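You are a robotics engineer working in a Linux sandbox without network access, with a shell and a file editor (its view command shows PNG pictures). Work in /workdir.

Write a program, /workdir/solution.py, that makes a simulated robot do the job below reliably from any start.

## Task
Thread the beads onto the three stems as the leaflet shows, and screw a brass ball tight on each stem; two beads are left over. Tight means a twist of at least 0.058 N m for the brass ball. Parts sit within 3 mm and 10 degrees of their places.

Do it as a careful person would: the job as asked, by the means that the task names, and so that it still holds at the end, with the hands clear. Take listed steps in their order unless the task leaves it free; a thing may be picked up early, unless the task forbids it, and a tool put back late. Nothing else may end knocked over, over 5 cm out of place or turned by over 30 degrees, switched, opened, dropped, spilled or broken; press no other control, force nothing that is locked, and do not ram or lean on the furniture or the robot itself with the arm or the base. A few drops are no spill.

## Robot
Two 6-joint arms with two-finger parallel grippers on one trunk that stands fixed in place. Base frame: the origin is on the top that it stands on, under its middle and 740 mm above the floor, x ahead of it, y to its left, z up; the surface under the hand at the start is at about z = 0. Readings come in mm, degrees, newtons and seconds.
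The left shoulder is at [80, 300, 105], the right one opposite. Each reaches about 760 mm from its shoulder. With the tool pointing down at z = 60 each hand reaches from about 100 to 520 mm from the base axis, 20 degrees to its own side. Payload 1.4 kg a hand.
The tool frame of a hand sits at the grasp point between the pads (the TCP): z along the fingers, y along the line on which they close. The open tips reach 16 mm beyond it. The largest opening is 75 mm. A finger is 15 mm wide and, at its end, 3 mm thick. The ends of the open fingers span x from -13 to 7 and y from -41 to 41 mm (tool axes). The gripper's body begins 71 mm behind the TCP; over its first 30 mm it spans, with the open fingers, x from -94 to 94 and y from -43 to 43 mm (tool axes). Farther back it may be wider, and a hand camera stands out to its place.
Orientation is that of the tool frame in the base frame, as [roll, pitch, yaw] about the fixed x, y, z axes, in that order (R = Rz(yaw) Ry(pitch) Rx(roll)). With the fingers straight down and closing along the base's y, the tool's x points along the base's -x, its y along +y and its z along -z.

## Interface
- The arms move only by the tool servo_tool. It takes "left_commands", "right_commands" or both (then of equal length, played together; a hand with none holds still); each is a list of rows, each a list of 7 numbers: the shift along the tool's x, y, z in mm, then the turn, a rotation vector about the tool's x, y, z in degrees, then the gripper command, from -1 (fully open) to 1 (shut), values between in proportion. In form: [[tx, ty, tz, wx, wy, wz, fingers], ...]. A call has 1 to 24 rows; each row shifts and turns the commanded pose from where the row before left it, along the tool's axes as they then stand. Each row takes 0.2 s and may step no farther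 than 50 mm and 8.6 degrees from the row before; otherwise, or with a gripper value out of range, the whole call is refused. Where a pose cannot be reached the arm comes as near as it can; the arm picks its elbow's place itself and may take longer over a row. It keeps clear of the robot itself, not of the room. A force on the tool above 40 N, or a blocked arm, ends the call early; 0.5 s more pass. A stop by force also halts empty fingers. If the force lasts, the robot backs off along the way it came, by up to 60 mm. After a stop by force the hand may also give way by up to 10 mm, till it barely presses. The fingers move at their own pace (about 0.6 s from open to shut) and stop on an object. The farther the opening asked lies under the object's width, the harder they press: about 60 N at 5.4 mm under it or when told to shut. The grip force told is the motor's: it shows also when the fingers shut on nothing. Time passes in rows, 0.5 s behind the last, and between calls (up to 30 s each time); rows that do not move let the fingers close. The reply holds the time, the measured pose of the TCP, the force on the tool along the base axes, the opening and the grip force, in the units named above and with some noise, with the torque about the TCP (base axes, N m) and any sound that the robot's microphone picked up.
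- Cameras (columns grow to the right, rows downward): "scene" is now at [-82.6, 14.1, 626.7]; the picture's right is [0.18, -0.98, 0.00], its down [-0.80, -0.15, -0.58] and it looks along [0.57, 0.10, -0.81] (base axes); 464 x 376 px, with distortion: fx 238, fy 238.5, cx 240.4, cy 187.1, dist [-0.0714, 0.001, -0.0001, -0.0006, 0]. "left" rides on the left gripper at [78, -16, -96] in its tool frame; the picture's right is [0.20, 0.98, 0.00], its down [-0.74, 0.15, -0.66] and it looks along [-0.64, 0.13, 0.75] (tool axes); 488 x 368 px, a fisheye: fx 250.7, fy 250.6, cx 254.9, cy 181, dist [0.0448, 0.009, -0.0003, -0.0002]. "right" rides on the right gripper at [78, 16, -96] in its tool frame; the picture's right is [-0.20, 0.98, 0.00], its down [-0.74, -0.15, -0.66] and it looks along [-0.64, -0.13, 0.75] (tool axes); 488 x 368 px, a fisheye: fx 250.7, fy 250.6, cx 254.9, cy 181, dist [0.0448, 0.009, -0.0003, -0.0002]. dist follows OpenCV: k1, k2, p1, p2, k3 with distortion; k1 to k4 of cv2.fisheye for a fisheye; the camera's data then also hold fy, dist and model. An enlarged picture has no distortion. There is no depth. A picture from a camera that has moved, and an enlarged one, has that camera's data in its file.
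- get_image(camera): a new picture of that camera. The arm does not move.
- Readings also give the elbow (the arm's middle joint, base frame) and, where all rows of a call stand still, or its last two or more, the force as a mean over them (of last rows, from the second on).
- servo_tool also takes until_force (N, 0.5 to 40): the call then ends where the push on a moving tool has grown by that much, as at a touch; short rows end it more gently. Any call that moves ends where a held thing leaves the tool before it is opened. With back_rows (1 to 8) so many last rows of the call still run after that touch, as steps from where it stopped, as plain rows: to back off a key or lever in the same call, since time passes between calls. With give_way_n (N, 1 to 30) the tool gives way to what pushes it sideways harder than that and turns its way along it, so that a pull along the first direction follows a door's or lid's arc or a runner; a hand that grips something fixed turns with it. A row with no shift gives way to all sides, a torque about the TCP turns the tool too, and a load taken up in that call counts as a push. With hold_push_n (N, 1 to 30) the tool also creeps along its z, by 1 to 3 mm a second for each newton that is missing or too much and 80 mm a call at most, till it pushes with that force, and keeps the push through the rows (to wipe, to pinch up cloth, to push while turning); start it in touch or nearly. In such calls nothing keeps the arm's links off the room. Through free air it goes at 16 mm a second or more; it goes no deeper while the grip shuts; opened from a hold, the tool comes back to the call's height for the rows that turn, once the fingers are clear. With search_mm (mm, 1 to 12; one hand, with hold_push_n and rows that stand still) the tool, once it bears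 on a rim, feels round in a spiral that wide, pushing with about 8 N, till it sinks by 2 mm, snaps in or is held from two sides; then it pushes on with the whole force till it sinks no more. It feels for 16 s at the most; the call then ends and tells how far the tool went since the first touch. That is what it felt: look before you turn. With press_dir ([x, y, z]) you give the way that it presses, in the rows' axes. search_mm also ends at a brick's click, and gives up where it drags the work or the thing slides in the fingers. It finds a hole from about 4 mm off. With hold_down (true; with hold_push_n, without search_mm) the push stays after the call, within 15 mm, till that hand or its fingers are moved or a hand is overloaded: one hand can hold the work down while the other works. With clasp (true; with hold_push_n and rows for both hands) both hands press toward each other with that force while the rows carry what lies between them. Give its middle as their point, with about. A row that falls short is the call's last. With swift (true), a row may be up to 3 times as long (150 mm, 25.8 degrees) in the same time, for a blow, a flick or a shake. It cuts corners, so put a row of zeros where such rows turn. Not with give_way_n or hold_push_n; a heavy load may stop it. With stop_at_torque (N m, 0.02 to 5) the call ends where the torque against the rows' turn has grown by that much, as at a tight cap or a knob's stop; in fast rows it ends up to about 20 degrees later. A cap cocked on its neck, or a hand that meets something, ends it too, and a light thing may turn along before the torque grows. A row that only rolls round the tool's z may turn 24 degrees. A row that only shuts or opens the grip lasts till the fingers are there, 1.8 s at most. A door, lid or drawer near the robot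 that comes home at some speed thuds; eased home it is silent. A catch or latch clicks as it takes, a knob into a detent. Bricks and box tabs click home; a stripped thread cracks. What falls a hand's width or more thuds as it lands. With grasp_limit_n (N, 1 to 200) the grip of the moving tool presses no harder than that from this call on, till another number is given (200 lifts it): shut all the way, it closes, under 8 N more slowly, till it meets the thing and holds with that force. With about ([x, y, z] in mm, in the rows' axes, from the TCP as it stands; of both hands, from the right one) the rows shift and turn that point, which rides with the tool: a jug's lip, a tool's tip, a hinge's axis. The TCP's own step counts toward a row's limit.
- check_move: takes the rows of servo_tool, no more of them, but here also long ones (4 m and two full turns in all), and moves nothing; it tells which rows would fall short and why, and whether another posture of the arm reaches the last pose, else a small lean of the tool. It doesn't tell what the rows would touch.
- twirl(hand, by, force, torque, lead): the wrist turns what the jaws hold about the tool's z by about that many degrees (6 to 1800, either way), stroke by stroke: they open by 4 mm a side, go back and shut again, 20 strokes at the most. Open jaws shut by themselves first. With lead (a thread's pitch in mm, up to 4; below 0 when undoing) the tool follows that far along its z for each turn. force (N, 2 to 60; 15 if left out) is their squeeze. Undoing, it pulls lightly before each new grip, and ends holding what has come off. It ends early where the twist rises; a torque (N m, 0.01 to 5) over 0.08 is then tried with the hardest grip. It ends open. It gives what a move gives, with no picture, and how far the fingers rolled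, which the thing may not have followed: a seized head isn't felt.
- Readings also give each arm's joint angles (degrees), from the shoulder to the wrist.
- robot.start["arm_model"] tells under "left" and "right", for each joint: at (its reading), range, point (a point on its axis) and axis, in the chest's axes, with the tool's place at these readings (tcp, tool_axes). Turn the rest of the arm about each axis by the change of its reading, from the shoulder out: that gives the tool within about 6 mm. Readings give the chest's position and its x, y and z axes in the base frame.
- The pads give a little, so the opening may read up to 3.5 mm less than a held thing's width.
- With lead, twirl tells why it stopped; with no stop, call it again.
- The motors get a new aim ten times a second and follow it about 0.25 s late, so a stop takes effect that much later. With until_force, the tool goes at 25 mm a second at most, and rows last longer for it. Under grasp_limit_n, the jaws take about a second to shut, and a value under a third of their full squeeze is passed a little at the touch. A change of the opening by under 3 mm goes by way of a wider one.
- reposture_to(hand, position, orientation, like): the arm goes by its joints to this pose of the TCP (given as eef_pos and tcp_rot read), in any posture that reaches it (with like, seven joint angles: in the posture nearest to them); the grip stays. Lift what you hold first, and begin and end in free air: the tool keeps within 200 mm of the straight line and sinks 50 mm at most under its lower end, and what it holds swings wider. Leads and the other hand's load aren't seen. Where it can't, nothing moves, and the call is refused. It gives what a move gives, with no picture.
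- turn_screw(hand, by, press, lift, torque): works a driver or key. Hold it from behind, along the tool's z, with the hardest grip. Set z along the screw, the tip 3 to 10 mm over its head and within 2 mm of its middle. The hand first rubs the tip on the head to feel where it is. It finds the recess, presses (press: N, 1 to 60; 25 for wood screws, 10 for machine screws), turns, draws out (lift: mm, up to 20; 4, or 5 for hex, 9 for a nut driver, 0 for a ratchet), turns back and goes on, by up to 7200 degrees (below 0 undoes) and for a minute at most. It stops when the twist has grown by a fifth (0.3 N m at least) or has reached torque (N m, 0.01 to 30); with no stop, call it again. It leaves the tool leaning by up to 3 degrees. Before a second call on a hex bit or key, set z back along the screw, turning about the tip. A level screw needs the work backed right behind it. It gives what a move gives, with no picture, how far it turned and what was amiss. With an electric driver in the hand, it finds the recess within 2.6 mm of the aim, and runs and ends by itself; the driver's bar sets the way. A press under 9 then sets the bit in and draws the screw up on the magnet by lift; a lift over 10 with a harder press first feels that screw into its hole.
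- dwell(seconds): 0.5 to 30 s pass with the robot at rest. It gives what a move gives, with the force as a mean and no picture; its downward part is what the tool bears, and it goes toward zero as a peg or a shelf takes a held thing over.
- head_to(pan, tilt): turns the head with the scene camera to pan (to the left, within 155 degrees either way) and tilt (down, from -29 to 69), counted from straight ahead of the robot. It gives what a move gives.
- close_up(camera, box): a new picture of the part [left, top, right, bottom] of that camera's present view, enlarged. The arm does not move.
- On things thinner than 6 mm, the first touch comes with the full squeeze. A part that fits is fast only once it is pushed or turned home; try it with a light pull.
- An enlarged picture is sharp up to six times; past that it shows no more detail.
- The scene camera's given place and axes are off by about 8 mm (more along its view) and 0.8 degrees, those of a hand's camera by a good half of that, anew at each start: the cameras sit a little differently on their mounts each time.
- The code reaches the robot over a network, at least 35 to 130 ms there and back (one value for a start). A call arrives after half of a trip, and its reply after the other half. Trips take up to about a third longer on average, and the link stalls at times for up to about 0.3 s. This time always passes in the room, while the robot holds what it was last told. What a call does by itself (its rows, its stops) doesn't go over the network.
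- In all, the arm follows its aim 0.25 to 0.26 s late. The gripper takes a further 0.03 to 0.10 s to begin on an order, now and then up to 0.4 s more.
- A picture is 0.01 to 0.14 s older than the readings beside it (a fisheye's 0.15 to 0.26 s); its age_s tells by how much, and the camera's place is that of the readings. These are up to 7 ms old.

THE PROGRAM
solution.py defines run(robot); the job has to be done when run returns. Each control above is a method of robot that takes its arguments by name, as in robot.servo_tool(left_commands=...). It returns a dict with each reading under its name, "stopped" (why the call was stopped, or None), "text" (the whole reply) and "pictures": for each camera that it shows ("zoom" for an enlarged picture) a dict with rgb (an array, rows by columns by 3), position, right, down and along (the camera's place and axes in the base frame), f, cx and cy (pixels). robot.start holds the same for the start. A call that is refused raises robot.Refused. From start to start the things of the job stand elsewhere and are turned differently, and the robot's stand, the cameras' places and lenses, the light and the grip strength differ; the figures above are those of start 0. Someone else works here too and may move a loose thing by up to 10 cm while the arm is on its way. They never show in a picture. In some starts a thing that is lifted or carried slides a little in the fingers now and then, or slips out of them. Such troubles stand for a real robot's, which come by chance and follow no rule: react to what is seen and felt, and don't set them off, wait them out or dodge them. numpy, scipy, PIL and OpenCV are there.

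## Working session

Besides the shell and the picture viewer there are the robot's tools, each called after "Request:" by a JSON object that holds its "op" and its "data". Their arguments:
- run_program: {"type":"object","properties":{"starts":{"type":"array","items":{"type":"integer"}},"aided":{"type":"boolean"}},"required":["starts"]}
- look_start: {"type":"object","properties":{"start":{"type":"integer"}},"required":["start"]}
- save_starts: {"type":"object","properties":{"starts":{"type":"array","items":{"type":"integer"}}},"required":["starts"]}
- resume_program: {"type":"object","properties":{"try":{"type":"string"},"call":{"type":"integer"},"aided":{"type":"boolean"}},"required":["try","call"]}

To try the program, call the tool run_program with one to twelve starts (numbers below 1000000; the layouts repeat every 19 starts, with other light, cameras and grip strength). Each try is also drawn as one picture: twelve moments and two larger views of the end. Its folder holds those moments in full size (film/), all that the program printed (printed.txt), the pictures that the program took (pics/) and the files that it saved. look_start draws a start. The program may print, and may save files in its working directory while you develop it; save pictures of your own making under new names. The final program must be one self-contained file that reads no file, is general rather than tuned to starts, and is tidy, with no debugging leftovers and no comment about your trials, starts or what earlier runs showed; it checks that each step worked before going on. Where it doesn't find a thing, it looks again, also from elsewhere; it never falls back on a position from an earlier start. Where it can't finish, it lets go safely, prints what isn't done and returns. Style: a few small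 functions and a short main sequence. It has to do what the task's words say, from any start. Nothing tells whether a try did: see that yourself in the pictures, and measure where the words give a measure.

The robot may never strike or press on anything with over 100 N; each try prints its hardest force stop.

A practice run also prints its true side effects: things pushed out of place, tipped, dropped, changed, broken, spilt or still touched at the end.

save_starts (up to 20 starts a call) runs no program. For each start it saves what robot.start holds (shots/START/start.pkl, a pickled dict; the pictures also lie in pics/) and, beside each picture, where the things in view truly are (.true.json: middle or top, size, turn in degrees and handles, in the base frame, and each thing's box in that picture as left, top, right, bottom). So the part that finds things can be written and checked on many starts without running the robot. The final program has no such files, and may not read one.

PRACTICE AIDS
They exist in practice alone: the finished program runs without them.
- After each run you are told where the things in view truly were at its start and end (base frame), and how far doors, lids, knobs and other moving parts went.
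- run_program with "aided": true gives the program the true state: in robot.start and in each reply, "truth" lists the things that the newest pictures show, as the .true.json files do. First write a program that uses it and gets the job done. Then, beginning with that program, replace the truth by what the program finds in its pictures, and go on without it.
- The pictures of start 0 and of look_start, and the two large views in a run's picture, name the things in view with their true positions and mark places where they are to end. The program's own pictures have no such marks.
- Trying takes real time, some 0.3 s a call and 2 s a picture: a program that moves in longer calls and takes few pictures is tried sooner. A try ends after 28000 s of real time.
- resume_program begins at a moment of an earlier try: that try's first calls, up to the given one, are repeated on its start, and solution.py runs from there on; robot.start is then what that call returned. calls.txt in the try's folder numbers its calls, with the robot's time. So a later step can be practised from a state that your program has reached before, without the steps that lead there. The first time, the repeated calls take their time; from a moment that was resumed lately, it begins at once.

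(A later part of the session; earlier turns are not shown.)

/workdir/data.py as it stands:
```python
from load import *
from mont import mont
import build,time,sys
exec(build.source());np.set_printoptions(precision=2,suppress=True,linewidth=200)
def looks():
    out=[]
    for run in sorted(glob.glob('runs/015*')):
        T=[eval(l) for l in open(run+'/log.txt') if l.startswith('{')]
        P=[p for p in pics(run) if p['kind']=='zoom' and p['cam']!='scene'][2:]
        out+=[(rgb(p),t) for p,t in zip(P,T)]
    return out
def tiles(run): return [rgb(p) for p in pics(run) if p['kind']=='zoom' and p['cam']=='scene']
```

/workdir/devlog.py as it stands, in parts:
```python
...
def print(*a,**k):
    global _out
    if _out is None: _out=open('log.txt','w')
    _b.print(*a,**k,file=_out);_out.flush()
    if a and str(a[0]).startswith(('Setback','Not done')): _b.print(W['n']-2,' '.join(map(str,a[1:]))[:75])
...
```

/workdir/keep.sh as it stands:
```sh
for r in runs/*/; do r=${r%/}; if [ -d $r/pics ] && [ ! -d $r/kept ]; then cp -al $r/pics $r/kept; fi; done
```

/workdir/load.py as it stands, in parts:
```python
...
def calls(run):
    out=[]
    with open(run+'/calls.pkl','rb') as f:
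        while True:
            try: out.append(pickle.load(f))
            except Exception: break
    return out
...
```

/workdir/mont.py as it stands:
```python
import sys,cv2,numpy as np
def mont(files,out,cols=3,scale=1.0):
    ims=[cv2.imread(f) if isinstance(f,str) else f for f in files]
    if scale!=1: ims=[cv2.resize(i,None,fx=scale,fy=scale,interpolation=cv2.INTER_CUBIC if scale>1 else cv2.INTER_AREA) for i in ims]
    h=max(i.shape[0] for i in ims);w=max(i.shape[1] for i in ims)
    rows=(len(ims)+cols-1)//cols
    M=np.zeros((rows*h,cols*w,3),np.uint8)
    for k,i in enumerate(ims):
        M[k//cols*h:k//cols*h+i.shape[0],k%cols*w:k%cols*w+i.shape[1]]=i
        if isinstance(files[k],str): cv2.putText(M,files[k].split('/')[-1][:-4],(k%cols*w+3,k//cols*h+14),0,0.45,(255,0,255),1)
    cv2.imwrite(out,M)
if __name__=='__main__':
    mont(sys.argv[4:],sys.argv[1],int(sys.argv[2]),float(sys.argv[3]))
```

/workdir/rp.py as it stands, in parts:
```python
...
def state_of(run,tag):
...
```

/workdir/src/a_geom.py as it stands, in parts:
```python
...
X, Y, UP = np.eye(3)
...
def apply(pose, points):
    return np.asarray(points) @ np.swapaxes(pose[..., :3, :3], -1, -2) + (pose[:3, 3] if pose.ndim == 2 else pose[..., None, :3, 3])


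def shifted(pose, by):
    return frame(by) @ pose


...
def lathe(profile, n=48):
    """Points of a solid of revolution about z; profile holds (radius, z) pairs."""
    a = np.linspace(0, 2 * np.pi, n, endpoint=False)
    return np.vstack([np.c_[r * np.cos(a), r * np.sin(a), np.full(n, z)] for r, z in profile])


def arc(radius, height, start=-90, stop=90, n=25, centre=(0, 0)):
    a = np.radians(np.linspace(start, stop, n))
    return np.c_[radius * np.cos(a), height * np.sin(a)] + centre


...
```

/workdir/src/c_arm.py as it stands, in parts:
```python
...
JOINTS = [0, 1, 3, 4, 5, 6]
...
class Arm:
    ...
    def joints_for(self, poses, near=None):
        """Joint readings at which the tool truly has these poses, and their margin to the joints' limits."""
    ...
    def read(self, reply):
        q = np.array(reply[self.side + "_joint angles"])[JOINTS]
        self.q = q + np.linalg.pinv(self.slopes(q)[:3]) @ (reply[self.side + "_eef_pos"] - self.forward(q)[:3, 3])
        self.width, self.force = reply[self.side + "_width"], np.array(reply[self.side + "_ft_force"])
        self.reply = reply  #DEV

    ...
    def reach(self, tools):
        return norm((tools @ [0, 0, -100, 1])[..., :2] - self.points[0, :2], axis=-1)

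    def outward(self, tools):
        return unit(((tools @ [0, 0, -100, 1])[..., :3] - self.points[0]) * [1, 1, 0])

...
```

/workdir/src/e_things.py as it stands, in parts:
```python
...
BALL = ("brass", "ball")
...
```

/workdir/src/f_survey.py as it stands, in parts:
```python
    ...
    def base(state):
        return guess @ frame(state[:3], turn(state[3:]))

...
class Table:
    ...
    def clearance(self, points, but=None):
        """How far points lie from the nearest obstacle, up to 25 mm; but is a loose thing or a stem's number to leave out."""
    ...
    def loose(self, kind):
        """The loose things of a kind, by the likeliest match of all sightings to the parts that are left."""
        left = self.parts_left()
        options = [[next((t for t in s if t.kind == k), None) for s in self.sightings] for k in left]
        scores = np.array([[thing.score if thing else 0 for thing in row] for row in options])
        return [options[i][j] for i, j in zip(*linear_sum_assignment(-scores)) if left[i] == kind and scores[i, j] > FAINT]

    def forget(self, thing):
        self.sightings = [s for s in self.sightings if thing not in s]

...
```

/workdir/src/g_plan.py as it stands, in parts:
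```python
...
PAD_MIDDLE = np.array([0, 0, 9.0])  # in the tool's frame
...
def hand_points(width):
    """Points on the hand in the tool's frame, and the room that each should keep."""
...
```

```bash
cd /workdir && sh keep.sh; ls runs | tail -12; grep -v "fit \|nudge\|lowered" runs/031_start196/log.txt | cut -c1-230 | awk '/STEP 15_0/{p=1} p' | awk '/check_move/{n++; next} {if(n) print "   (" n " check fails)"; n=0; print}' | head -50
```

```text
031_start191
031_start193
031_start195
031_start196
031_start200
031_start201
031_start202
031_start203
031_start204
031_start205
031_start207
031_start208
STEP 15_0 put_on_stem (('brass', 'ball'), 2) t 918.1 call 574 22:37:57
  plan [379.15  68.24  27.9 ] 0 right 16.9 [-60. -35.] [-0.   0.  10.3] 31.8 [0. 0. 0.] lack 0
  plan [376.23  72.9   27.9 ] 0 right 13.9 [-59. -35.] [ 4.5  0.  12.9] 31.8 [ 0.    0.   -2.13] lack 0
   shut ball 16.6 12.4
  set down [160. -60.   0.] 0 [-160.  -34.]
  plan [ 454.14 -155.69   27.9 ] 0 right 9.3 [-0. 25.] [-1.5 -0.   9. ] 31.8 [0. 0. 0.] lack 0
  plan [ 453.97 -155.65   27.9 ] 0 right 3.8 [-0. 25.] [-1.5 -0.   9. ] 31.8 [-1.19  0.52 -2.97] lack 0
   shut ball 16.9 12.9
  hover [21. 23.]
Setback: the base is not where it was
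STEP 15_1 put_on_stem (('brass', 'ball'), 2) t 1028.4 call 626 22:40:21
Setback: the base is not to be seen
STEP 15_2 put_on_stem (('brass', 'ball'), 2) t 1036.0 call 637 22:40:31
Setback: the base is not to be seen
STEP 15_3 put_on_stem (('brass', 'ball'), 2) t 1036.0 call 645 22:40:36
Setback: the base is not to be seen
STEP 15_4 put_on_stem (('brass', 'ball'), 2) t 1036.0 call 653 22:40:42
Setback: the base is not to be seen
STEP 15_5 put_on_stem (('brass', 'ball'), 2) t 1036.0 call 661 22:40:47
Setback: the base is not to be seen
STEP 16_0 stand_clear () t 1036.0 call 669 22:40:53
Setback: the base is not to be seen
STEP 16_1 stand_clear () t 1036.0 call 677 22:40:58
Setback: the base is not to be seen
STEP 16_2 stand_clear () t 1036.0 call 685 22:41:03
Setback: the base is not to be seen
STEP 16_3 stand_clear () t 1036.0 call 693 22:41:08
Setback: the base is not to be seen
STEP 16_4 stand_clear () t 1036.0 call 701 22:41:13
Setback: the base is not to be seen
STEP 16_5 stand_clear () t 1036.0 call 709 22:41:18
Setback: the base is not to be seen
Not done: the brass ball is not on the right stem
Not done: the brass ball is not tight on the right stem
Not done: the brass ball is not on the left stem
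Not done: the brass ball is not tight on the left stem
Not done: the brass ball is not on the middle stem
Not done: the brass ball is not tight on the middle stem
```

View /workdir/runs/031_start196/film.png

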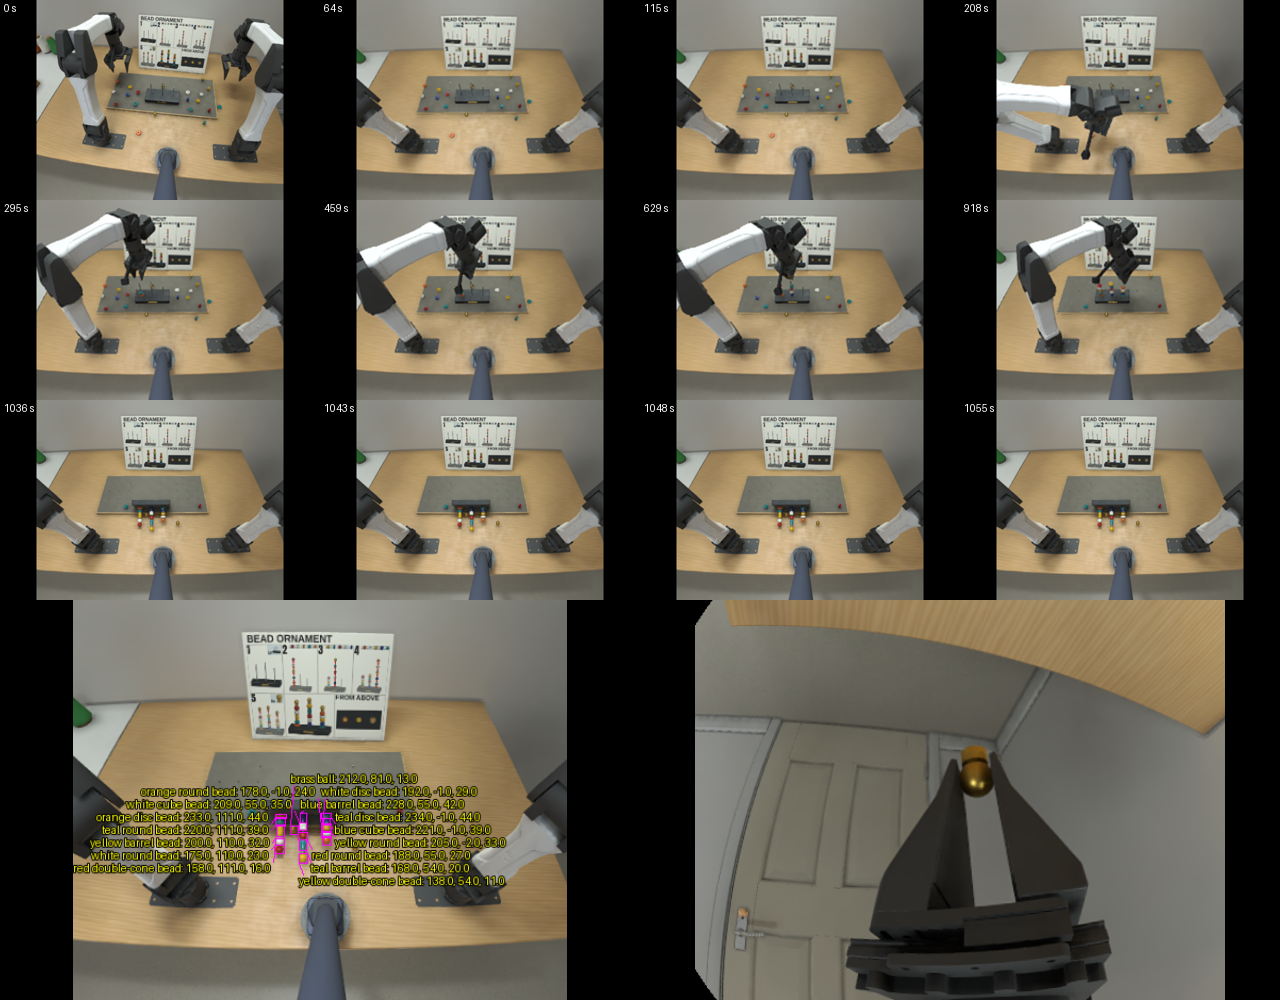

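```bash
cd /workdir && cat cl.py; awk '/STEP 15_0/{p=1} p' runs/031_start196/log.txt | cut -c1-200 | head -32; python3 cl.py runs/031_start196 574 626 | cut -c1-220
```

```text
"""python3 cl.py run from to : compact call list"""
import sys,load,numpy as np
np.set_printoptions(precision=1,suppress=True,linewidth=220)
C=load.calls(sys.argv[1]);a,b=int(sys.argv[2]),int(sys.argv[3])
for n,name,k,r in C[a:b+1]:
    if name in('close_up','get_image'): print(n,name,k.get('camera'));continue
    if name=='check_move': print(n,name,r['text'][:150]);continue
    side='left' if 'left_commands' in k or k.get('hand')=='left' else 'right'
    rows=k.get(side+'_commands',[])
    print(n,name[:5],side[0],len(rows),'t',r['time'],np.array(r[side+'_eef_pos']),np.delete(r[side+'_joint angles'],2),'F',np.array(r[side+'_ft_force']),'w',r[side+'_width'],(r['stopped'] or '')[:60], ' | '.join(l[:200] for l in r['text'].splitlines() if 'short' in l or 'reach' in l))
STEP 15_0 put_on_stem (('brass', 'ball'), 2) t 918.1 call 574 22:37:57
  plan [379.15  68.24  27.9 ] 0 right 16.9 [-60. -35.] [-0.   0.  10.3] 31.8 [0. 0. 0.] lack 0
   fit 134 look 1 [-2.91  4.66 -2.13] 1 [('brass ball', 24)]
  plan [376.23  72.9   27.9 ] 0 right 13.9 [-59. -35.] [ 4.5  0.  12.9] 31.8 [ 0.    0.   -2.13] lack 0
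   nudge [-0.7   0.59  1.43]
   nudge [-0.7   0.59 -3.57]
   nudge [ 0.01 -0.08  2.58]
   nudge [-2.36  2.18 -2.46]
   nudge [ 0.33 -0.32 -1.08]
   nudge [ 0.43 -0.22  0.42]
   shut ball 16.6 12.4
   fit 135 in hand 42 [ 7.52  0.07 13.05] moved [ 3.12 -0.2   0.73] 0.0
  set down [160. -60.   0.] 0 [-160.  -34.]
   nudge [-0.07  1.7   0.43]
   nudge [-0.07  1.7  -4.57]
   nudge [-0.62 -0.03 -4.14]
   nudge [-0.58 -0.88 -3.3 ]
   nudge [-0.66 -1.36 -2.95]
   nudge [-0.36 -1.13 -2.39]
  plan [ 454.14 -155.69   27.9 ] 0 right 9.3 [-0. 25.] [-1.5 -0.   9. ] 31.8 [0. 0. 0.] lack 0
   fit 136 look 2 [-1.35  0.56 -2.97] 2 [('brass ball', 54)]
  plan [ 453.97 -155.65   27.9 ] 0 right 3.8 [-0. 25.] [-1.5 -0.   9. ] 31.8 [-1.19  0.52 -2.97] lack 0
   nudge [ 0.81 -1.01  0.15]
   nudge [ 0.81 -1.01 -4.85]
   nudge [-0.24  1.18  0.24]
   shut ball 16.9 12.9
   fit 137 in hand 52 [-2.74  0.07  8.81] moved [-1.35 -1.1   0.14] 1.8
  hover [21. 23.]
   fit 138 base [0.42  nan  nan  nan] [ 1.74 -1.02  0.29]
   fit 139 base [0.43  nan  nan  nan] [ 1.73 -1.08  0.33]
   fit 140 base [0.42  nan  nan  nan] [ 1.8  -1.14  0.22]
Setback: the base is not where it was
574 close_up left
575 repos l 0 t 932.6 [316.5   1.  161.3] [ 45.7  19.2  74.   67.5  78.2 -12.2] F [ 3.2 -2.6  2.6] w 32.7  
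576 servo l 1 t 933.5 [321.5  -3.9 196.5] [ 45.7  20.4  64.4  73.2  78.1 -12.2] F [-5.2  5.2 -4.5] w 32.7  
577 servo l 24 t 938.8 [202.1 526.  220.2] [-57.9  -6.4  88.5  77.6  89.9   0. ] F [2.5 3.5 4.9] w 32.7  
578 servo l 1 t 939.6 [202.  526.  220.2] [-57.9  -6.4  88.5  77.6  90.    0. ] F [4.3 4.8 3.9] w 32.7  
579 check_move every row is in reach
580 servo r 1 t 940.6 [ 190.6 -545.4  224.6] [-63.4  -5.1  86.5  76.8  87.4  -1.1] F [ 0.  -1.   1.7] w 32.1  
581 repos r 0 t 941.4 [ 190.7 -545.5  224.5] [-63.3  -5.1  86.5  76.8  87.5  -1. ] F [-0.1 -0.4  0.6] w 32.1  
582 servo r 24 t 946.8 [389.1  50.8  94.1] [30.8 42.1 67.3 66.8 54.  92.8] F [-6.9 -4.6 -0.6] w 32.1  
583 servo r 3 t 948.0 [389.2  50.8  94.1] [30.8 42.1 67.3 66.8 54.  92.9] F [-8.7 -3.8 -0.8] w 32.1  
584 close_up right
585 check_move every row is in reach
586 servo r 10 t 958.0 [387.2  54.2  47.3] [31.2 44.6 73.8 57.9 53.9 93.2] F [ 0.7 -1.1  3.4] w 32.1  
587 servo r 4 t 959.4 [386.6  55.1  41.2] [31.5 45.2 73.9 57.6 54.4 93.1] F [1.1 0.4 3.4] w 32.1  
588 servo r 4 t 960.8 [388.9  52.7  46.2] [31.1 45.  73.1 58.7 54.3 93.1] F [ 5.4  2.8 -2.3] w 32.1  
589 servo r 4 t 962.1 [386.3  55.3  44.8] [31.4 45.2 73.2 58.5 54.2 93.1] F [ 0.3 -1.   2.2] w 32.1  
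590 servo r 4 t 963.5 [386.2  55.2  43.3] [31.4 45.2 73.5 58.1 54.2 93.1] F [ 1.1 -0.3  2.5] w 32.1  
591 servo r 1 t 965.5 [386.6  55.2  42.7] [31.5 45.2 73.5 58.  54.4 93.1] F [2.4 0.2 2.7] w 16.6  
592 servo r 11 t 968.2 [390.6  46.1  89.1] [30.1 42.9 67.  67.6 54.  91.8] F [-0.4  1.8 -4.8] w 16.6  
593 close_up right
594 check_move every row is in reach
595 repos r 0 t 972.8 [391.   46.8  89.1] [30.2 42.9 67.  67.5 54.1 91.9] F [3.6 1.8 2.2] w 16.6  
596 servo r 2 t 974.0 [393.1  47.8 133.3] [30.2 41.9 58.6 75.3 54.1 91.8] F [ 1.3 -0.9 -3.4] w 16.6  
597 servo r 24 t 979.4 [157.  -47.  103.9] [ 75.8   4.4 104.8  66.3  95.6 -21.5] F [1.6 6.  2.3] w 16.6  
598 servo r 15 t 983.0 [131.9 -75.2 118. ] [104.1 -20.2 133.9  60.3 121.6 -93.9] F [-1.4  4.2  1.6] w 16.6  
599 servo r 8 t 985.2 [131.6 -74.7  69. ] [104.4 -16.2 143.1  47.5 121.9 -94.7] F [ 0.6 -0.3  3.3] w 16.6  
600 servo r 10 t 987.8 [141.1 -72.1  28.7] [101.7 -10.6 149.9  33.3 122.3 -97.5] F [-2.8 -0.7  4. ] w 16.6  
601 servo r 4 t 989.1 [141.7 -70.4  28.3] [101.6 -10.5 150.2  32.3 122.4 -97.7] F [-4.7  0.5  6.3] w 16.6  
602 servo r 4 t 990.5 [141.7 -69.5  27.6] [101.3 -10.5 150.2  31.8 122.1 -97.8] F [-2.5 -1.   7.9] w 16.6  
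603 servo r 4 t 991.9 [141.8 -69.   27.3] [101.2 -10.5 150.3  31.5 122.  -97.8] F [-4.6 -2.2  8.4] w 16.6  
604 servo r 4 t 993.2 [141.5 -69.2  26.8] [101.2 -10.5 150.3  31.5 121.8 -97.8] F [-3.8 -1.2  6.2] w 16.6  
605 servo r 4 t 994.6 [141.3 -69.2  26.7] [101.2 -10.5 150.4  31.4 121.8 -97.9] F [-3.7 -1.4  8.7] w 16.6  
606 servo r 1 t 995.5 [138.1 -71.7  20.1] [101.1 -10.2 150.7  31.5 119.8 -97.9] F [-4.5 -1.6  6.3] w 27.9  
607 servo r 11 t 998.3 [133.4 -73.7  71.8] [104.  -16.8 143.1  47.3 122.2 -94.8] F [ 2.   0.2 -3.9] w 27.9  
608 check_move every row is in reach
609 servo r 1 t 1000.1 [133.5 -74.2  71.9] [104.  -16.9 143.   47.5 122.2 -94.8] F [ 1.8  0.6 -4.4] w 31.8  
610 repos r 0 t 1000.8 [133.4 -74.3  71.6] [103.9 -16.9 143.1  47.5 122.2 -94.8] F [ 0.8 -0.6 -0.6] w 31.8  
611 servo r 2 t 1002.0 [133.2 -70.6 124.1] [103.8 -21.3 133.8  59.1 122.2 -95.1] F [ 2.7 -0.7 -2.5] w 31.8  
612 servo r 24 t 1007.3 [ 364.  -114.7  124.7] [ 37.7   7.2  98.2  52.3 102.7  -4.1] F [-5.9 -4.3 -3.2] w 31.8  
613 servo r 6 t 1009.1 [ 444.4 -165.3  127.3] [20.3 14.8 88.5 50.9 97.5 19.9] F [-7.6 -2.3 -2.2] w 31.8  
614 servo r 7 t 1011.1 [ 443.  -161.8   86.1] [20.5 15.8 96.5 42.4 97.1 21.1] F [ 0.7 -0.4  3.1] w 31.8  
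615 close_up right
616 check_move every row is in reach
617 servo r 10 t 1015.7 [ 449.6 -161.9   44.6] [ 20.3  18.8 102.4  33.1  97.4  20.8] F [-0.3  1.3  2.7] w 31.8  
618 servo r 4 t 1017.1 [ 450.7 -164.1   39.5] [ 20.   19.2 103.1  31.9  97.4  20.5] F [0.2 1.2 3.6] w 31.8  
619 servo r 1 t 1018.8 [ 450.3 -164.7   38.2] [ 20.   19.2 103.4  31.6  97.6  20.5] F [-1.1  0.1  3. ] w 16.9  
620 servo r 11 t 1021.6 [ 442.7 -162.8   87.4] [20.5 15.4 96.8 42.2 97.4 21.1] F [ 1.2 -0.8 -5.6] w 16.9  
621 close_up right
622 repos r 0 t 1025.2 [ 443.  -163.2   87.2] [20.5 15.4 96.9 42.1 97.4 21. ] F [ 0.2 -0.4  0.1] w 16.9  
623 servo r 13 t 1028.4 [303.3   3.1 196.3] [ 52.2  14.6  72.4  69.9 100.   31.6] F [ 1.6  0.9 -4.4] w 16.9  
624 close_up right
625 close_up right
626 close_up right
```

```bash
cd /workdir && ls runs/031_start196/fits | tail -12; ls runs/031_start196/kept | tail -75 | head -20; ls runs/031_start196/film; python3 mont.py v/a.png 3 0.6 runs/031_start196/fits/13[2-8]*.jpg; cat > t_tip.py <<'EOF'
exec(open('rp.py').read())
C=calls('runs/031_start196')
for n,name,k,r in C[574:627]:
    T={t['name']:t for t in r.get('truth',[])}
    print(n,name,[(x,np.round(T[x]['centre'])) for x in T if x.startswith(('yellow double','orange round','red double'))], [l for l in r['text'].splitlines() if 'heard' in l or 'sound' in l])
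EOF
python3 t_tip.py | cut -c1-200
```

```text
140_base.jpg
141_scene_base.jpg
142_scene_base.jpg
143_scene_base.jpg
144_scene_base.jpg
145_scene_base.jpg
146_scene_base.jpg
147_scene_base.jpg
148_scene_base.jpg
149_scene_base.jpg
150_scene_base.jpg
151_scene_base.jpg
729_zoom.png
730_zoom.json
730_zoom.png
731_zoom.json
731_zoom.png
732_zoom.json
732_zoom.png
733_zoom.json
733_zoom.png
734_zoom.json
734_zoom.png
735_scene.json
735_scene.png
736_zoom.json
736_zoom.png
737_zoom.json
737_zoom.png
738_zoom.json
738_zoom.png
739_zoom.json
00_0s.png
01_64s.png
02_115s.png
03_208s.png
04_295s.png
05_459s.png
06_629s.png
07_918s.png
08_1036s.png
09_1043s.png
10_1048s.png
11_1055s.png
574 close_up [('red double-cone bead', array([315., 111., 117.])), ('yellow double-cone bead', array([315.,  55., 129.])), ('orange round bead', array([315.,  -1., 100.]))] []
575 reposture_to [('red double-cone bead', array([315., 111., 117.])), ('yellow double-cone bead', array([315.,  55., 129.])), ('orange round bead', array([315.,  -1., 100.]))] []
576 servo_tool [('red double-cone bead', array([315., 111., 117.])), ('yellow double-cone bead', array([315.,  55., 129.])), ('orange round bead', array([315.,  -1., 100.]))] []
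577 servo_tool [('red double-cone bead', array([315., 111., 117.])), ('yellow double-cone bead', array([315.,  55., 129.])), ('orange round bead', array([315.,  -1., 100.]))] []
578 servo_tool [('red double-cone bead', array([315., 111., 117.])), ('yellow double-cone bead', array([315.,  55., 129.])), ('orange round bead', array([315.,  -1., 100.]))] []
579 check_move [('red double-cone bead', array([315., 111., 117.])), ('yellow double-cone bead', array([315.,  55., 129.])), ('orange round bead', array([315.,  -1., 100.]))] []
580 servo_tool [('red double-cone bead', array([315., 111., 117.])), ('yellow double-cone bead', array([315.,  55., 129.])), ('orange round bead', array([315.,  -1., 100.]))] []
581 reposture_to [('red double-cone bead', array([315., 111., 117.])), ('yellow double-cone bead', array([315.,  55., 129.])), ('orange round bead', array([315.,  -1., 100.]))] []
582 servo_tool [('red double-cone bead', array([315., 111., 117.])), ('yellow double-cone bead', array([315.,  55., 129.])), ('orange round bead', array([315.,  -1., 100.]))] []
583 servo_tool [('red double-cone bead', array([315., 111., 117.])), ('yellow double-cone bead', array([315.,  55., 129.])), ('orange round bead', array([315.,  -1., 100.]))] []
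584 close_up [('red double-cone bead', array([315., 111., 117.])), ('yellow double-cone bead', array([315.,  55., 129.])), ('orange round bead', array([315.,  -1., 100.]))] []
585 check_move [('red double-cone bead', array([315., 111., 117.])), ('yellow double-cone bead', array([315.,  55., 129.])), ('orange round bead', array([315.,  -1., 100.]))] []
586 servo_tool [('red double-cone bead', array([315., 111., 117.])), ('yellow double-cone bead', array([315.,  55., 129.])), ('orange round bead', array([315.,  -1., 100.]))] []
587 servo_tool [('red double-cone bead', array([315., 111., 117.])), ('yellow double-cone bead', array([315.,  55., 129.])), ('orange round bead', array([315.,  -1., 100.]))] []
588 servo_tool [('red double-cone bead', array([315., 111., 117.])), ('yellow double-cone bead', array([315.,  55., 129.])), ('orange round bead', array([315.,  -1., 100.]))] []
589 servo_tool [('red double-cone bead', array([315., 111., 117.])), ('yellow double-cone bead', array([315.,  55., 129.])), ('orange round bead', array([315.,  -1., 100.]))] []
590 servo_tool [('red double-cone bead', array([315., 111., 117.])), ('yellow double-cone bead', array([315.,  55., 129.])), ('orange round bead', array([315.,  -1., 100.]))] []
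591 servo_tool [('red double-cone bead', array([315., 111., 117.])), ('yellow double-cone bead', array([315.,  55., 129.])), ('orange round bead', array([315.,  -1., 100.]))] []
592 servo_tool [('red double-cone bead', array([315., 111., 117.])), ('yellow double-cone bead', array([315.,  55., 129.])), ('orange round bead', array([315.,  -1., 100.]))] []
593 close_up [('red double-cone bead', array([315., 111., 117.])), ('yellow double-cone bead', array([315.,  55., 129.])), ('orange round bead', array([315.,  -1., 100.]))] []
594 check_move [('red double-cone bead', array([315., 111., 117.])), ('yellow double-cone bead', array([315.,  55., 129.])), ('orange round bead', array([315.,  -1., 100.]))] []
595 reposture_to [('red double-cone bead', array([315., 111., 117.])), ('yellow double-cone bead', array([315.,  55., 129.])), ('orange round bead', array([315.,  -1., 100.]))] []
596 servo_tool [('red double-cone bead', array([315., 111., 117.])), ('yellow double-cone bead', array([315.,  55., 129.])), ('orange round bead', array([315.,  -1., 100.]))] []
597 servo_tool [('red double-cone bead', array([161., 111.,  18.])), ('yellow double-cone bead', array([138.,  54.,  11.])), ('orange round bead', array([178.,  -1.,  24.]))] []
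598 servo_tool [('red double-cone bead', array([161., 111.,  18.])), ('yellow double-cone bead', array([138.,  54.,  11.])), ('orange round bead', array([178.,  -1.,  24.]))] []
599 servo_tool [('red double-cone bead', array([161., 111.,  18.])), ('yellow double-cone bead', array([138.,  54.,  11.])), ('orange round bead', array([178.,  -1.,  24.]))] []
600 servo_tool [('red double-cone bead', array([161., 111.,  18.])), ('yellow double-cone bead', array([138.,  54.,  11.])), ('orange round bead', array([178.,  -1.,  24.]))] []
601 servo_tool [('red double-cone bead', array([161., 111.,  18.])), ('yellow double-cone bead', array([138.,  54.,  11.])), ('orange round bead', array([178.,  -1.,  24.]))] []
602 servo_tool [('red double-cone bead', array([161., 111.,  18.])), ('yellow double-cone bead', array([138.,  54.,  11.])), ('orange round bead', array([178.,  -1.,  24.]))] []
603 servo_tool [('red double-cone bead', array([161., 111.,  18.])), ('yellow double-cone bead', array([138.,  54.,  11.])), ('orange round bead', array([178.,  -1.,  24.]))] []
604 servo_tool [('red double-cone bead', array([161., 111.,  18.])), ('yellow double-cone bead', array([138.,  54.,  11.])), ('orange round bead', array([178.,  -1.,  24.]))] []
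605 servo_tool [('red double-cone bead', array([161., 111.,  18.])), ('yellow double-cone bead', array([138.,  54.,  11.])), ('orange round bead', array([178.,  -1.,  24.]))] []
606 servo_tool [('red double-cone bead', array([161., 111.,  18.])), ('yellow double-cone bead', array([138.,  54.,  11.])), ('orange round bead', array([178.,  -1.,  24.]))] []
607 servo_tool [('red double-cone bead', array([161., 111.,  18.])), ('yellow double-cone bead', array([138.,  54.,  11.])), ('orange round bead', array([178.,  -1.,  24.]))] []
608 check_move [('red double-cone bead', array([161., 111.,  18.])), ('yellow double-cone bead', array([138.,  54.,  11.])), ('orange round bead', array([178.,  -1.,  24.]))] []
609 servo_tool [('red double-cone bead', array([161., 111.,  18.])), ('yellow double-cone bead', array([138.,  54.,  11.])), ('orange round bead', array([178.,  -1.,  24.]))] []
610 reposture_to [('red double-cone bead', array([161., 111.,  18.])), ('yellow double-cone bead', array([138.,  54.,  11.])), ('orange round bead', array([178.,  -1.,  24.]))] []
611 servo_tool [('red double-cone bead', array([161., 111.,  18.])), ('yellow double-cone bead', array([138.,  54.,  11.])), ('orange round bead', array([178.,  -1.,  24.]))] []
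612 servo_tool [('red double-cone bead', array([161., 111.,  18.])), ('yellow double-cone bead', array([138.,  54.,  11.])), ('orange round bead', array([178.,  -1.,  24.]))] []
613 servo_tool [('red double-cone bead', array([161., 111.,  18.])), ('yellow double-cone bead', array([138.,  54.,  11.])), ('orange round bead', array([178.,  -1.,  24.]))] []
614 servo_tool [('red double-cone bead', array([161., 111.,  18.])), ('yellow double-cone bead', array([138.,  54.,  11.])), ('orange round bead', array([178.,  -1.,  24.]))] []
615 close_up [('red double-cone bead', array([161., 111.,  18.])), ('yellow double-cone bead', array([138.,  54.,  11.])), ('orange round bead', array([178.,  -1.,  24.]))] []
616 check_move [('red double-cone bead', array([161., 111.,  18.])), ('yellow double-cone bead', array([138.,  54.,  11.])), ('orange round bead', array([178.,  -1.,  24.]))] []
617 servo_tool [('red double-cone bead', array([161., 111.,  18.])), ('yellow double-cone bead', array([138.,  54.,  11.])), ('orange round bead', array([178.,  -1.,  24.]))] []
618 servo_tool [('red double-cone bead', array([161., 111.,  18.])), ('yellow double-cone bead', array([138.,  54.,  11.])), ('orange round bead', array([178.,  -1.,  24.]))] []
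619 servo_tool [('red double-cone bead', array([160., 111.,  17.])), ('yellow double-cone bead', array([138.,  54.,  11.])), ('orange round bead', array([178.,  -1.,  24.]))] []
620 servo_tool [('red double-cone bead', array([158., 111.,  16.])), ('yellow double-cone bead', array([138.,  54.,  11.])), ('orange round bead', array([178.,  -1.,  24.]))] []
621 close_up [('red double-cone bead', array([158., 111.,  16.])), ('yellow double-cone bead', array([138.,  54.,  11.])), ('orange round bead', array([178.,  -1.,  24.]))] []
622 reposture_to [('red double-cone bead', array([158., 111.,  16.])), ('yellow double-cone bead', array([138.,  54.,  11.])), ('orange round bead', array([178.,  -1.,  24.]))] []
623 servo_tool [('red double-cone bead', array([158., 111.,  16.])), ('yellow double-cone bead', array([138.,  54.,  11.])), ('orange round bead', array([178.,  -1.,  24.]))] []
624 close_up [('red double-cone bead', array([158., 111.,  16.])), ('yellow double-cone bead', array([138.,  54.,  11.])), ('orange round bead', array([178.,  -1.,  24.]))] []
625 close_up [('red double-cone bead', array([158., 111.,  16.])), ('yellow double-cone bead', array([138.,  54.,  11.])), ('orange round bead', array([178.,  -1.,  24.]))] []
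626 close_up [('red double-cone bead', array([158., 111.,  16.])), ('yellow double-cone bead', array([138.,  54.,  11.])), ('orange round bead', array([178.,  -1.,  24.]))] []
```

View /workdir/v/a.png

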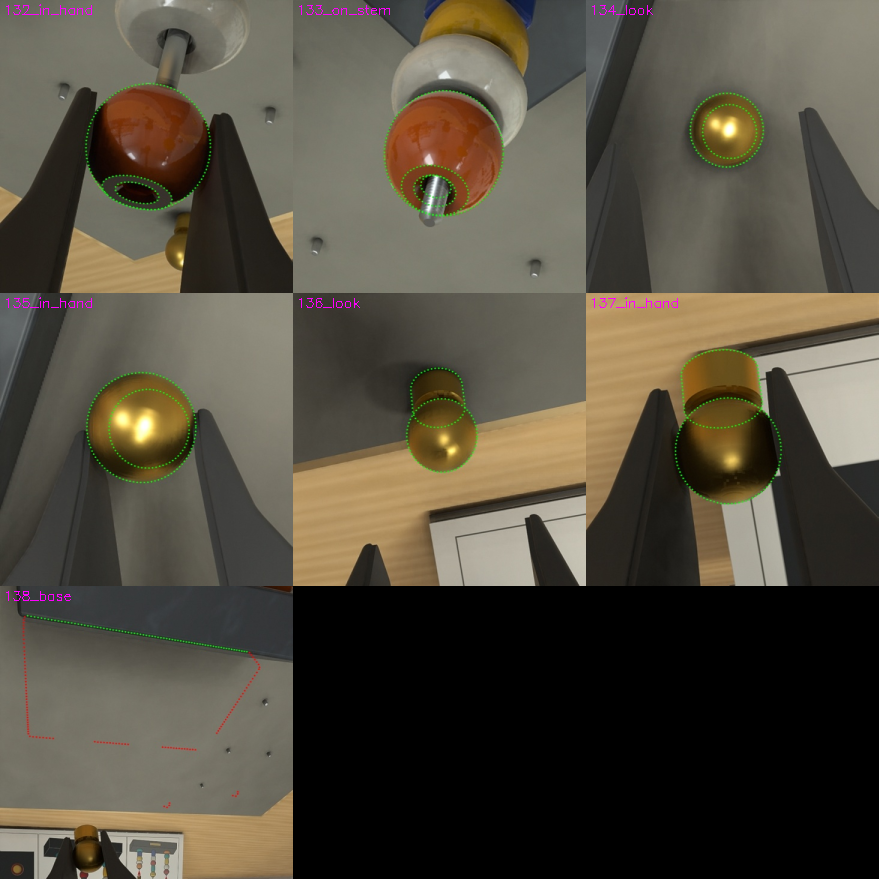

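```bash
cd /workdir && cat > t_route.py <<'EOF'
exec(open('rp.py').read())
run='runs/031_start196';arms,t=state_of(run,'15_0');C=calls(run);a=arms[1]
Q=lambda n:np.array(C[n][3]['right_joint angles'])[JOINTS]
a.q,goal,a.width=Q(595),Q(599),16.6
t.forget(min(t.loose(BALL),key=lambda b:norm(b.centre-[379,68,28])))
points = np.vstack([hand_points(a.width)[0], PAD_MIDDLE + lathe(arc(16, 16, n=5), 8)])
def raised(q, height):
    tool = a.tool(q)
    tool = shifted(tool, max(height - tool[2, 3], 0) * UP + max(190 - a.reach(tool), 0) * a.outward(tool))
    return np.clip(a.joints_for(tool, q)[0], *(a.limits + [3, -3]).T)
def room(x,y):
    P=apply(a.tool(np.linspace(x,y,40)),points);c=t.clearance(P);i=np.unravel_index(c.argmin(),c.shape);return round(c.min(),1),int(i[0]),points[i[1]].round(),P[i].round()
for h in (0,80,120,160,190,220,260,300):
    f,s=raised(a.q,h),raised(goal,h);print(h,room(a.q,f),room(f,s),room(s,goal))
print(t.leaflet[:3,3],t.base[:3,3])
EOF
export OMP_NUM_THREADS=1 OPENBLAS_NUM_THREADS=1; python3 t_route.py | sed 's/array//g; s/np.float64//g'
```

```text
0 ((13.1), 23, ([ 8., -8., 20.]), ([370.,  67.,  67.])) ((-22.6), 35, ([ -94.,  -43., -101.]), ([ 24., -22., 123.])) ((8.2), 20, ([-20., -64., -85.]), ([ 56., -30., 128.]))
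80 ((13.1), 0, ([ 8., -8., 20.]), ([370.,  67.,  67.])) ((-22.3), 35, ([ -94.,  -43., -101.]), ([ 24., -23., 134.])) ((8.1), 19, ([-20., -64., -85.]), ([ 56., -30., 134.]))
120 ((13.1), 0, ([ 8., -8., 20.]), ([370.,  67.,  67.])) ((-21.9), 35, ([ -94.,  -43., -101.]), ([ 24., -23., 175.])) ((7.0), 19, ([-20., -64., -85.]), ([ 55., -28., 154.]))
160 ((13.1), 0, ([ 8., -8., 20.]), ([370.,  67.,  67.])) ((-22.4), 35, ([ -94.,  -43., -101.]), ([ 24., -23., 217.])) ((4.9), 19, ([-20., -64., -85.]), ([ 54., -25., 174.]))
190 ((13.1), 0, ([ 8., -8., 20.]), ([370.,  67.,  67.])) ((-25.5), 35, ([ -94.,  -43., -101.]), ([ 23., -18., 250.])) ((2.8), 19, ([-20., -64., -85.]), ([ 53., -22., 189.]))
220 ((13.1), 0, ([ 8., -8., 20.]), ([370.,  67.,  67.])) ((-26.1), 35, ([ -94.,  -43., -101.]), ([ 23., -18., 276.])) ((0.3), 19, ([-20., -64., -85.]), ([ 52., -18., 205.]))
260 ((13.1), 0, ([ 8., -8., 20.]), ([370.,  67.,  67.])) ((-35.6), 36, ([ -94.,  -43., -101.]), ([ 12., -15., 316.])) ((-17.7), 14, ([-94., -43., -71.]), ([  4., -37., 203.]))
300 ((13.1), 0, ([ 8., -8., 20.]), ([370.,  67.,  67.])) ((-46.0), 37, ([ -94.,  -43., -101.]), ([ -0.,  -9., 361.])) ((-42.1), 11, ([-94., -43., -71.]), ([ -3., -13., 258.]))
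[528.24  36.15   0.  ] [310.79  65.07   0.  ]
```

```bash
cd /workdir && cat sb.py; python3 sb.py 031 8 2>&1 | cut -c1-200 | head -120
```

```text
import sys,glob
n=int(sys.argv[2]) if len(sys.argv)>2 else 6
for f in sorted(glob.glob(f'runs/{sys.argv[1]}*/log.txt')):
    L=[l.rstrip()[:170] for l in open(f) if not l.startswith(('STATE','survey')) and 'check_move' not in l];last=-1
    print('=====',f.split('/')[1],[l for l in L if l.startswith('STEP')][-1:])
    for i,l in enumerate(L):
        if l.startswith(('Setback','Traceback')):
            print('\n'.join(L[max(last+1,i-n):i+1+(12 if l[0]=='T' else 0)]));print();last=i
===== 031_start191 ['STEP 21_0 stand_clear () t 2071.6 call 1005 23:13:16']
   fit 65 look 2 [-0.14 -0.43 -2.39] 91 [('white cube', 40), ('white disc', 1)]
   TRUE look ('white', 'cube') depth -1.7 across [0.86 1.12 1.37] tilt 90 91
  plan [311.75 364.13   7.9 ] 90 left 16.5 [100. -40.] [-3.   0.  10.3] 29.8 [-0.02 -0.32 -2.39] lack 0
   fit 66 look 1 [-2.74 -3.21 -0.24] 91 [('white cube', 42), ('white disc', 0)]
   TRUE look ('white', 'cube') depth -0.9 across [ 2.26  3.49 -0.56] tilt 90 91
  plan [311.64 364.02   7.9 ] 90 left 20.9 [11. 40.] [ 3.   0.  11.6] 21.8 [-2.62 -3.1  -0.24] lack 0
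   fit 67 look 2 [ 2.49  0.94 -3.17] 91 [('white cube', 38), ('white disc', 5)]
   TRUE look ('white', 'cube') depth -4.1 across [0.55 0.6  1.19] tilt 90 91
Setback: the white cube doesn't come into clear view

===== 031_start193 ['STEP 21_0 stand_clear () t 1985.5 call 1018 23:12:35']
===== 031_start195 ['STEP 21_0 stand_clear () t 2150.9 call 1153 23:12:55']
   nudge [-0.12  0.34 -0.33]
   lowered 1.8521609235542371 0.2964435190107322
   lowered -0.17292854846155592 0.20446818263648048
   fit 165 in hand 46 [-3.07  0.18 10.01] moved [-0.63  0.06  1.26] 1.2
   threaded [ 1.35 -0.58 -5.08] 1.3
   fit 166 on stem 55 [0.39 0.11 0.3 ]
STEP 20_0 tighten (('brass', 'ball'), 1) t 1844.9 call 1047 23:02:09
  strokes left -120 0
Setback: a pose is out of reach

===== 031_start196 ['STEP 16_5 stand_clear () t 1036.0 call 709 22:41:18']
   nudge [ 0.81 -1.01 -4.85]
   nudge [-0.24  1.18  0.24]
   shut ball 16.9 12.9
   fit 137 in hand 52 [-2.74  0.07  8.81] moved [-1.35 -1.1   0.14] 1.8
  hover [21. 23.]
   fit 138 base [0.42  nan  nan  nan] [ 1.74 -1.02  0.29]
   fit 139 base [0.43  nan  nan  nan] [ 1.73 -1.08  0.33]
   fit 140 base [0.42  nan  nan  nan] [ 1.8  -1.14  0.22]
Setback: the base is not where it was

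STEP 15_1 put_on_stem (('brass', 'ball'), 2) t 1028.4 call 626 22:40:21
   fit 141 scene base [0.48  nan  nan  nan] [ 6.1  -0.58  0.   -0.   -0.    0.02]
Setback: the base is not to be seen

STEP 15_2 put_on_stem (('brass', 'ball'), 2) t 1036.0 call 637 22:40:31
   fit 142 scene base [0.51  nan  nan  nan] [ 6.11 -0.59  0.   -0.   -0.    0.02]
Setback: the base is not to be seen

STEP 15_3 put_on_stem (('brass', 'ball'), 2) t 1036.0 call 645 22:40:36
   fit 143 scene base [0.4 nan nan nan] [19.16 -0.56  0.   -0.    0.   -0.18]
Setback: the base is not to be seen

STEP 15_4 put_on_stem (('brass', 'ball'), 2) t 1036.0 call 653 22:40:42
   fit 144 scene base [0.4 nan nan nan] [19.14 -0.49  0.   -0.    0.   -0.21]
Setback: the base is not to be seen

STEP 15_5 put_on_stem (('brass', 'ball'), 2) t 1036.0 call 661 22:40:47
   fit 145 scene base [0.52  nan  nan  nan] [ 6.11 -0.62  0.   -0.   -0.    0.02]
Setback: the base is not to be seen

STEP 16_0 stand_clear () t 1036.0 call 669 22:40:53
   fit 146 scene base [0.51  nan  nan  nan] [ 6.1  -0.64  0.   -0.   -0.    0.01]
Setback: the base is not to be seen

STEP 16_1 stand_clear () t 1036.0 call 677 22:40:58
   fit 147 scene base [0.41  nan  nan  nan] [19.14 -0.51  0.   -0.    0.   -0.19]
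Setback: the base is not to be seen

STEP 16_2 stand_clear () t 1036.0 call 685 22:41:03
   fit 148 scene base [0.51  nan  nan  nan] [ 6.09 -0.58  0.   -0.   -0.    0.01]
Setback: the base is not to be seen

STEP 16_3 stand_clear () t 1036.0 call 693 22:41:08
   fit 149 scene base [0.49  nan  nan  nan] [ 6.09 -0.58  0.   -0.   -0.    0.  ]
Setback: the base is not to be seen

STEP 16_4 stand_clear () t 1036.0 call 701 22:41:13
   fit 150 scene base [0.4 nan nan nan] [19.16 -0.54  0.   -0.    0.   -0.18]
Setback: the base is not to be seen

STEP 16_5 stand_clear () t 1036.0 call 709 22:41:18
   fit 151 scene base [0.42  nan  nan  nan] [19.14 -0.51  0.   -0.    0.   -0.21]
Setback: the base is not to be seen

===== 031_start200 ['STEP 21_0 stand_clear () t 1904.8 call 966 23:06:21']
===== 031_start201 ['STEP 21_0 stand_clear () t 1988.3 call 1058 23:09:32']
===== 031_start202 ['STEP 21_0 stand_clear () t 2002.5 call 942 23:09:24']
===== 031_start203 ['STEP 21_0 stand_clear () t 1872.6 call 954 23:06:24']
===== 031_start204 ['STEP 21_0 stand_clear () t 2162.6 call 1086 23:12:52']
   nudge [-0.32 -0.4  -5.02]
   nudge [-0.74 -0.69 -1.18]
   nudge [-0.21 -0.55 -0.1 ]
   shut barrel 15.0 13.8
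   TRUE hand ('teal', 'barrel') depth 1.4 across [-1.22 -0.77 -0.96] tilt 91 91
   fit 83 in hand 90 [ 1.8  -0.08 11.44] moved [-0.12 -0.48 -0.03] 1.5
  set down [145. -75.   0.] 19 [-150.  -42.]
   stopped: ["arm can: row 7 (row 7: the arm would meet the robot's body; short by 5.0 mm and 4.0 degrees)"]
Setback: the arm fell short of its aim

===== 031_start205 ['STEP 21_0 stand_clear () t 2600.2 call 1496 23:21:05']
   nudge [-1.25 -1.12  1.13]
   nudge [0.05 0.16 0.22]
   nudge [ 0.05  0.16 -4.78]
   nudge [-0.68  0.26 -1.11]
   nudge [-0.87  0.07 -1.01]
   nudge [-0.27  0.77 -1.  ]
   nudge [-0.62  0.36 -0.98]
   shut disc 0.0 5.5
Setback: the fingers didn't close on the disc

STEP 0_1 put_on_stem (('orange', 'disc'), 0) t 164.8 call 208 22:21:22
   fit 16 scene base [1.   0.87 0.86 0.84] [ 6.77  4.9   0.    0.   -0.    0.02]
   fit 18 on stem -40 [-2.81  0.02 -8.83]
   fit 19 on stem -40 [-1.59 -0.98  2.82]
   fit 20 scene base [0.99 0.87 0.88 0.84] [ 6.77  4.9   0.    0.   -0.    0.  ]
Setback: the arm fell short of its aim

   fit 78 in hand 43 [ 5.7   0.31 11.95] moved [ 0.01 -0.01  0.02] 1.4
   threaded [ -0.44  -0.04 -13.91] 4.5
   fit 79 on stem 79 [-0.73 -0.53 -1.04]
STEP 7_0 put_on_stem (('red', 'round'), 1) t 787.6 call 547 22:36:45
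   fit 80 look 1 [ 8.47 -7.34 10.88] 2 [('red round', 75), ('red barrel', 33)]
   TRUE look ('red', 'round') depth 0.1 across [ 1.27 -2.6   1.47] tilt 0 2
  plan [177.12 289.36  20.7 ] 0 left 4.0 [-89.  20.] [ 1.5  0.  10.3] 34.6 [ 0.    0.   -1.12] lack 0
   stopped: ["rm can: row 3 (row 3: the arm would meet the robot's body; short by 6.0 mm and 0.0 degrees)"]
Setback: the arm fell short of its aim
```

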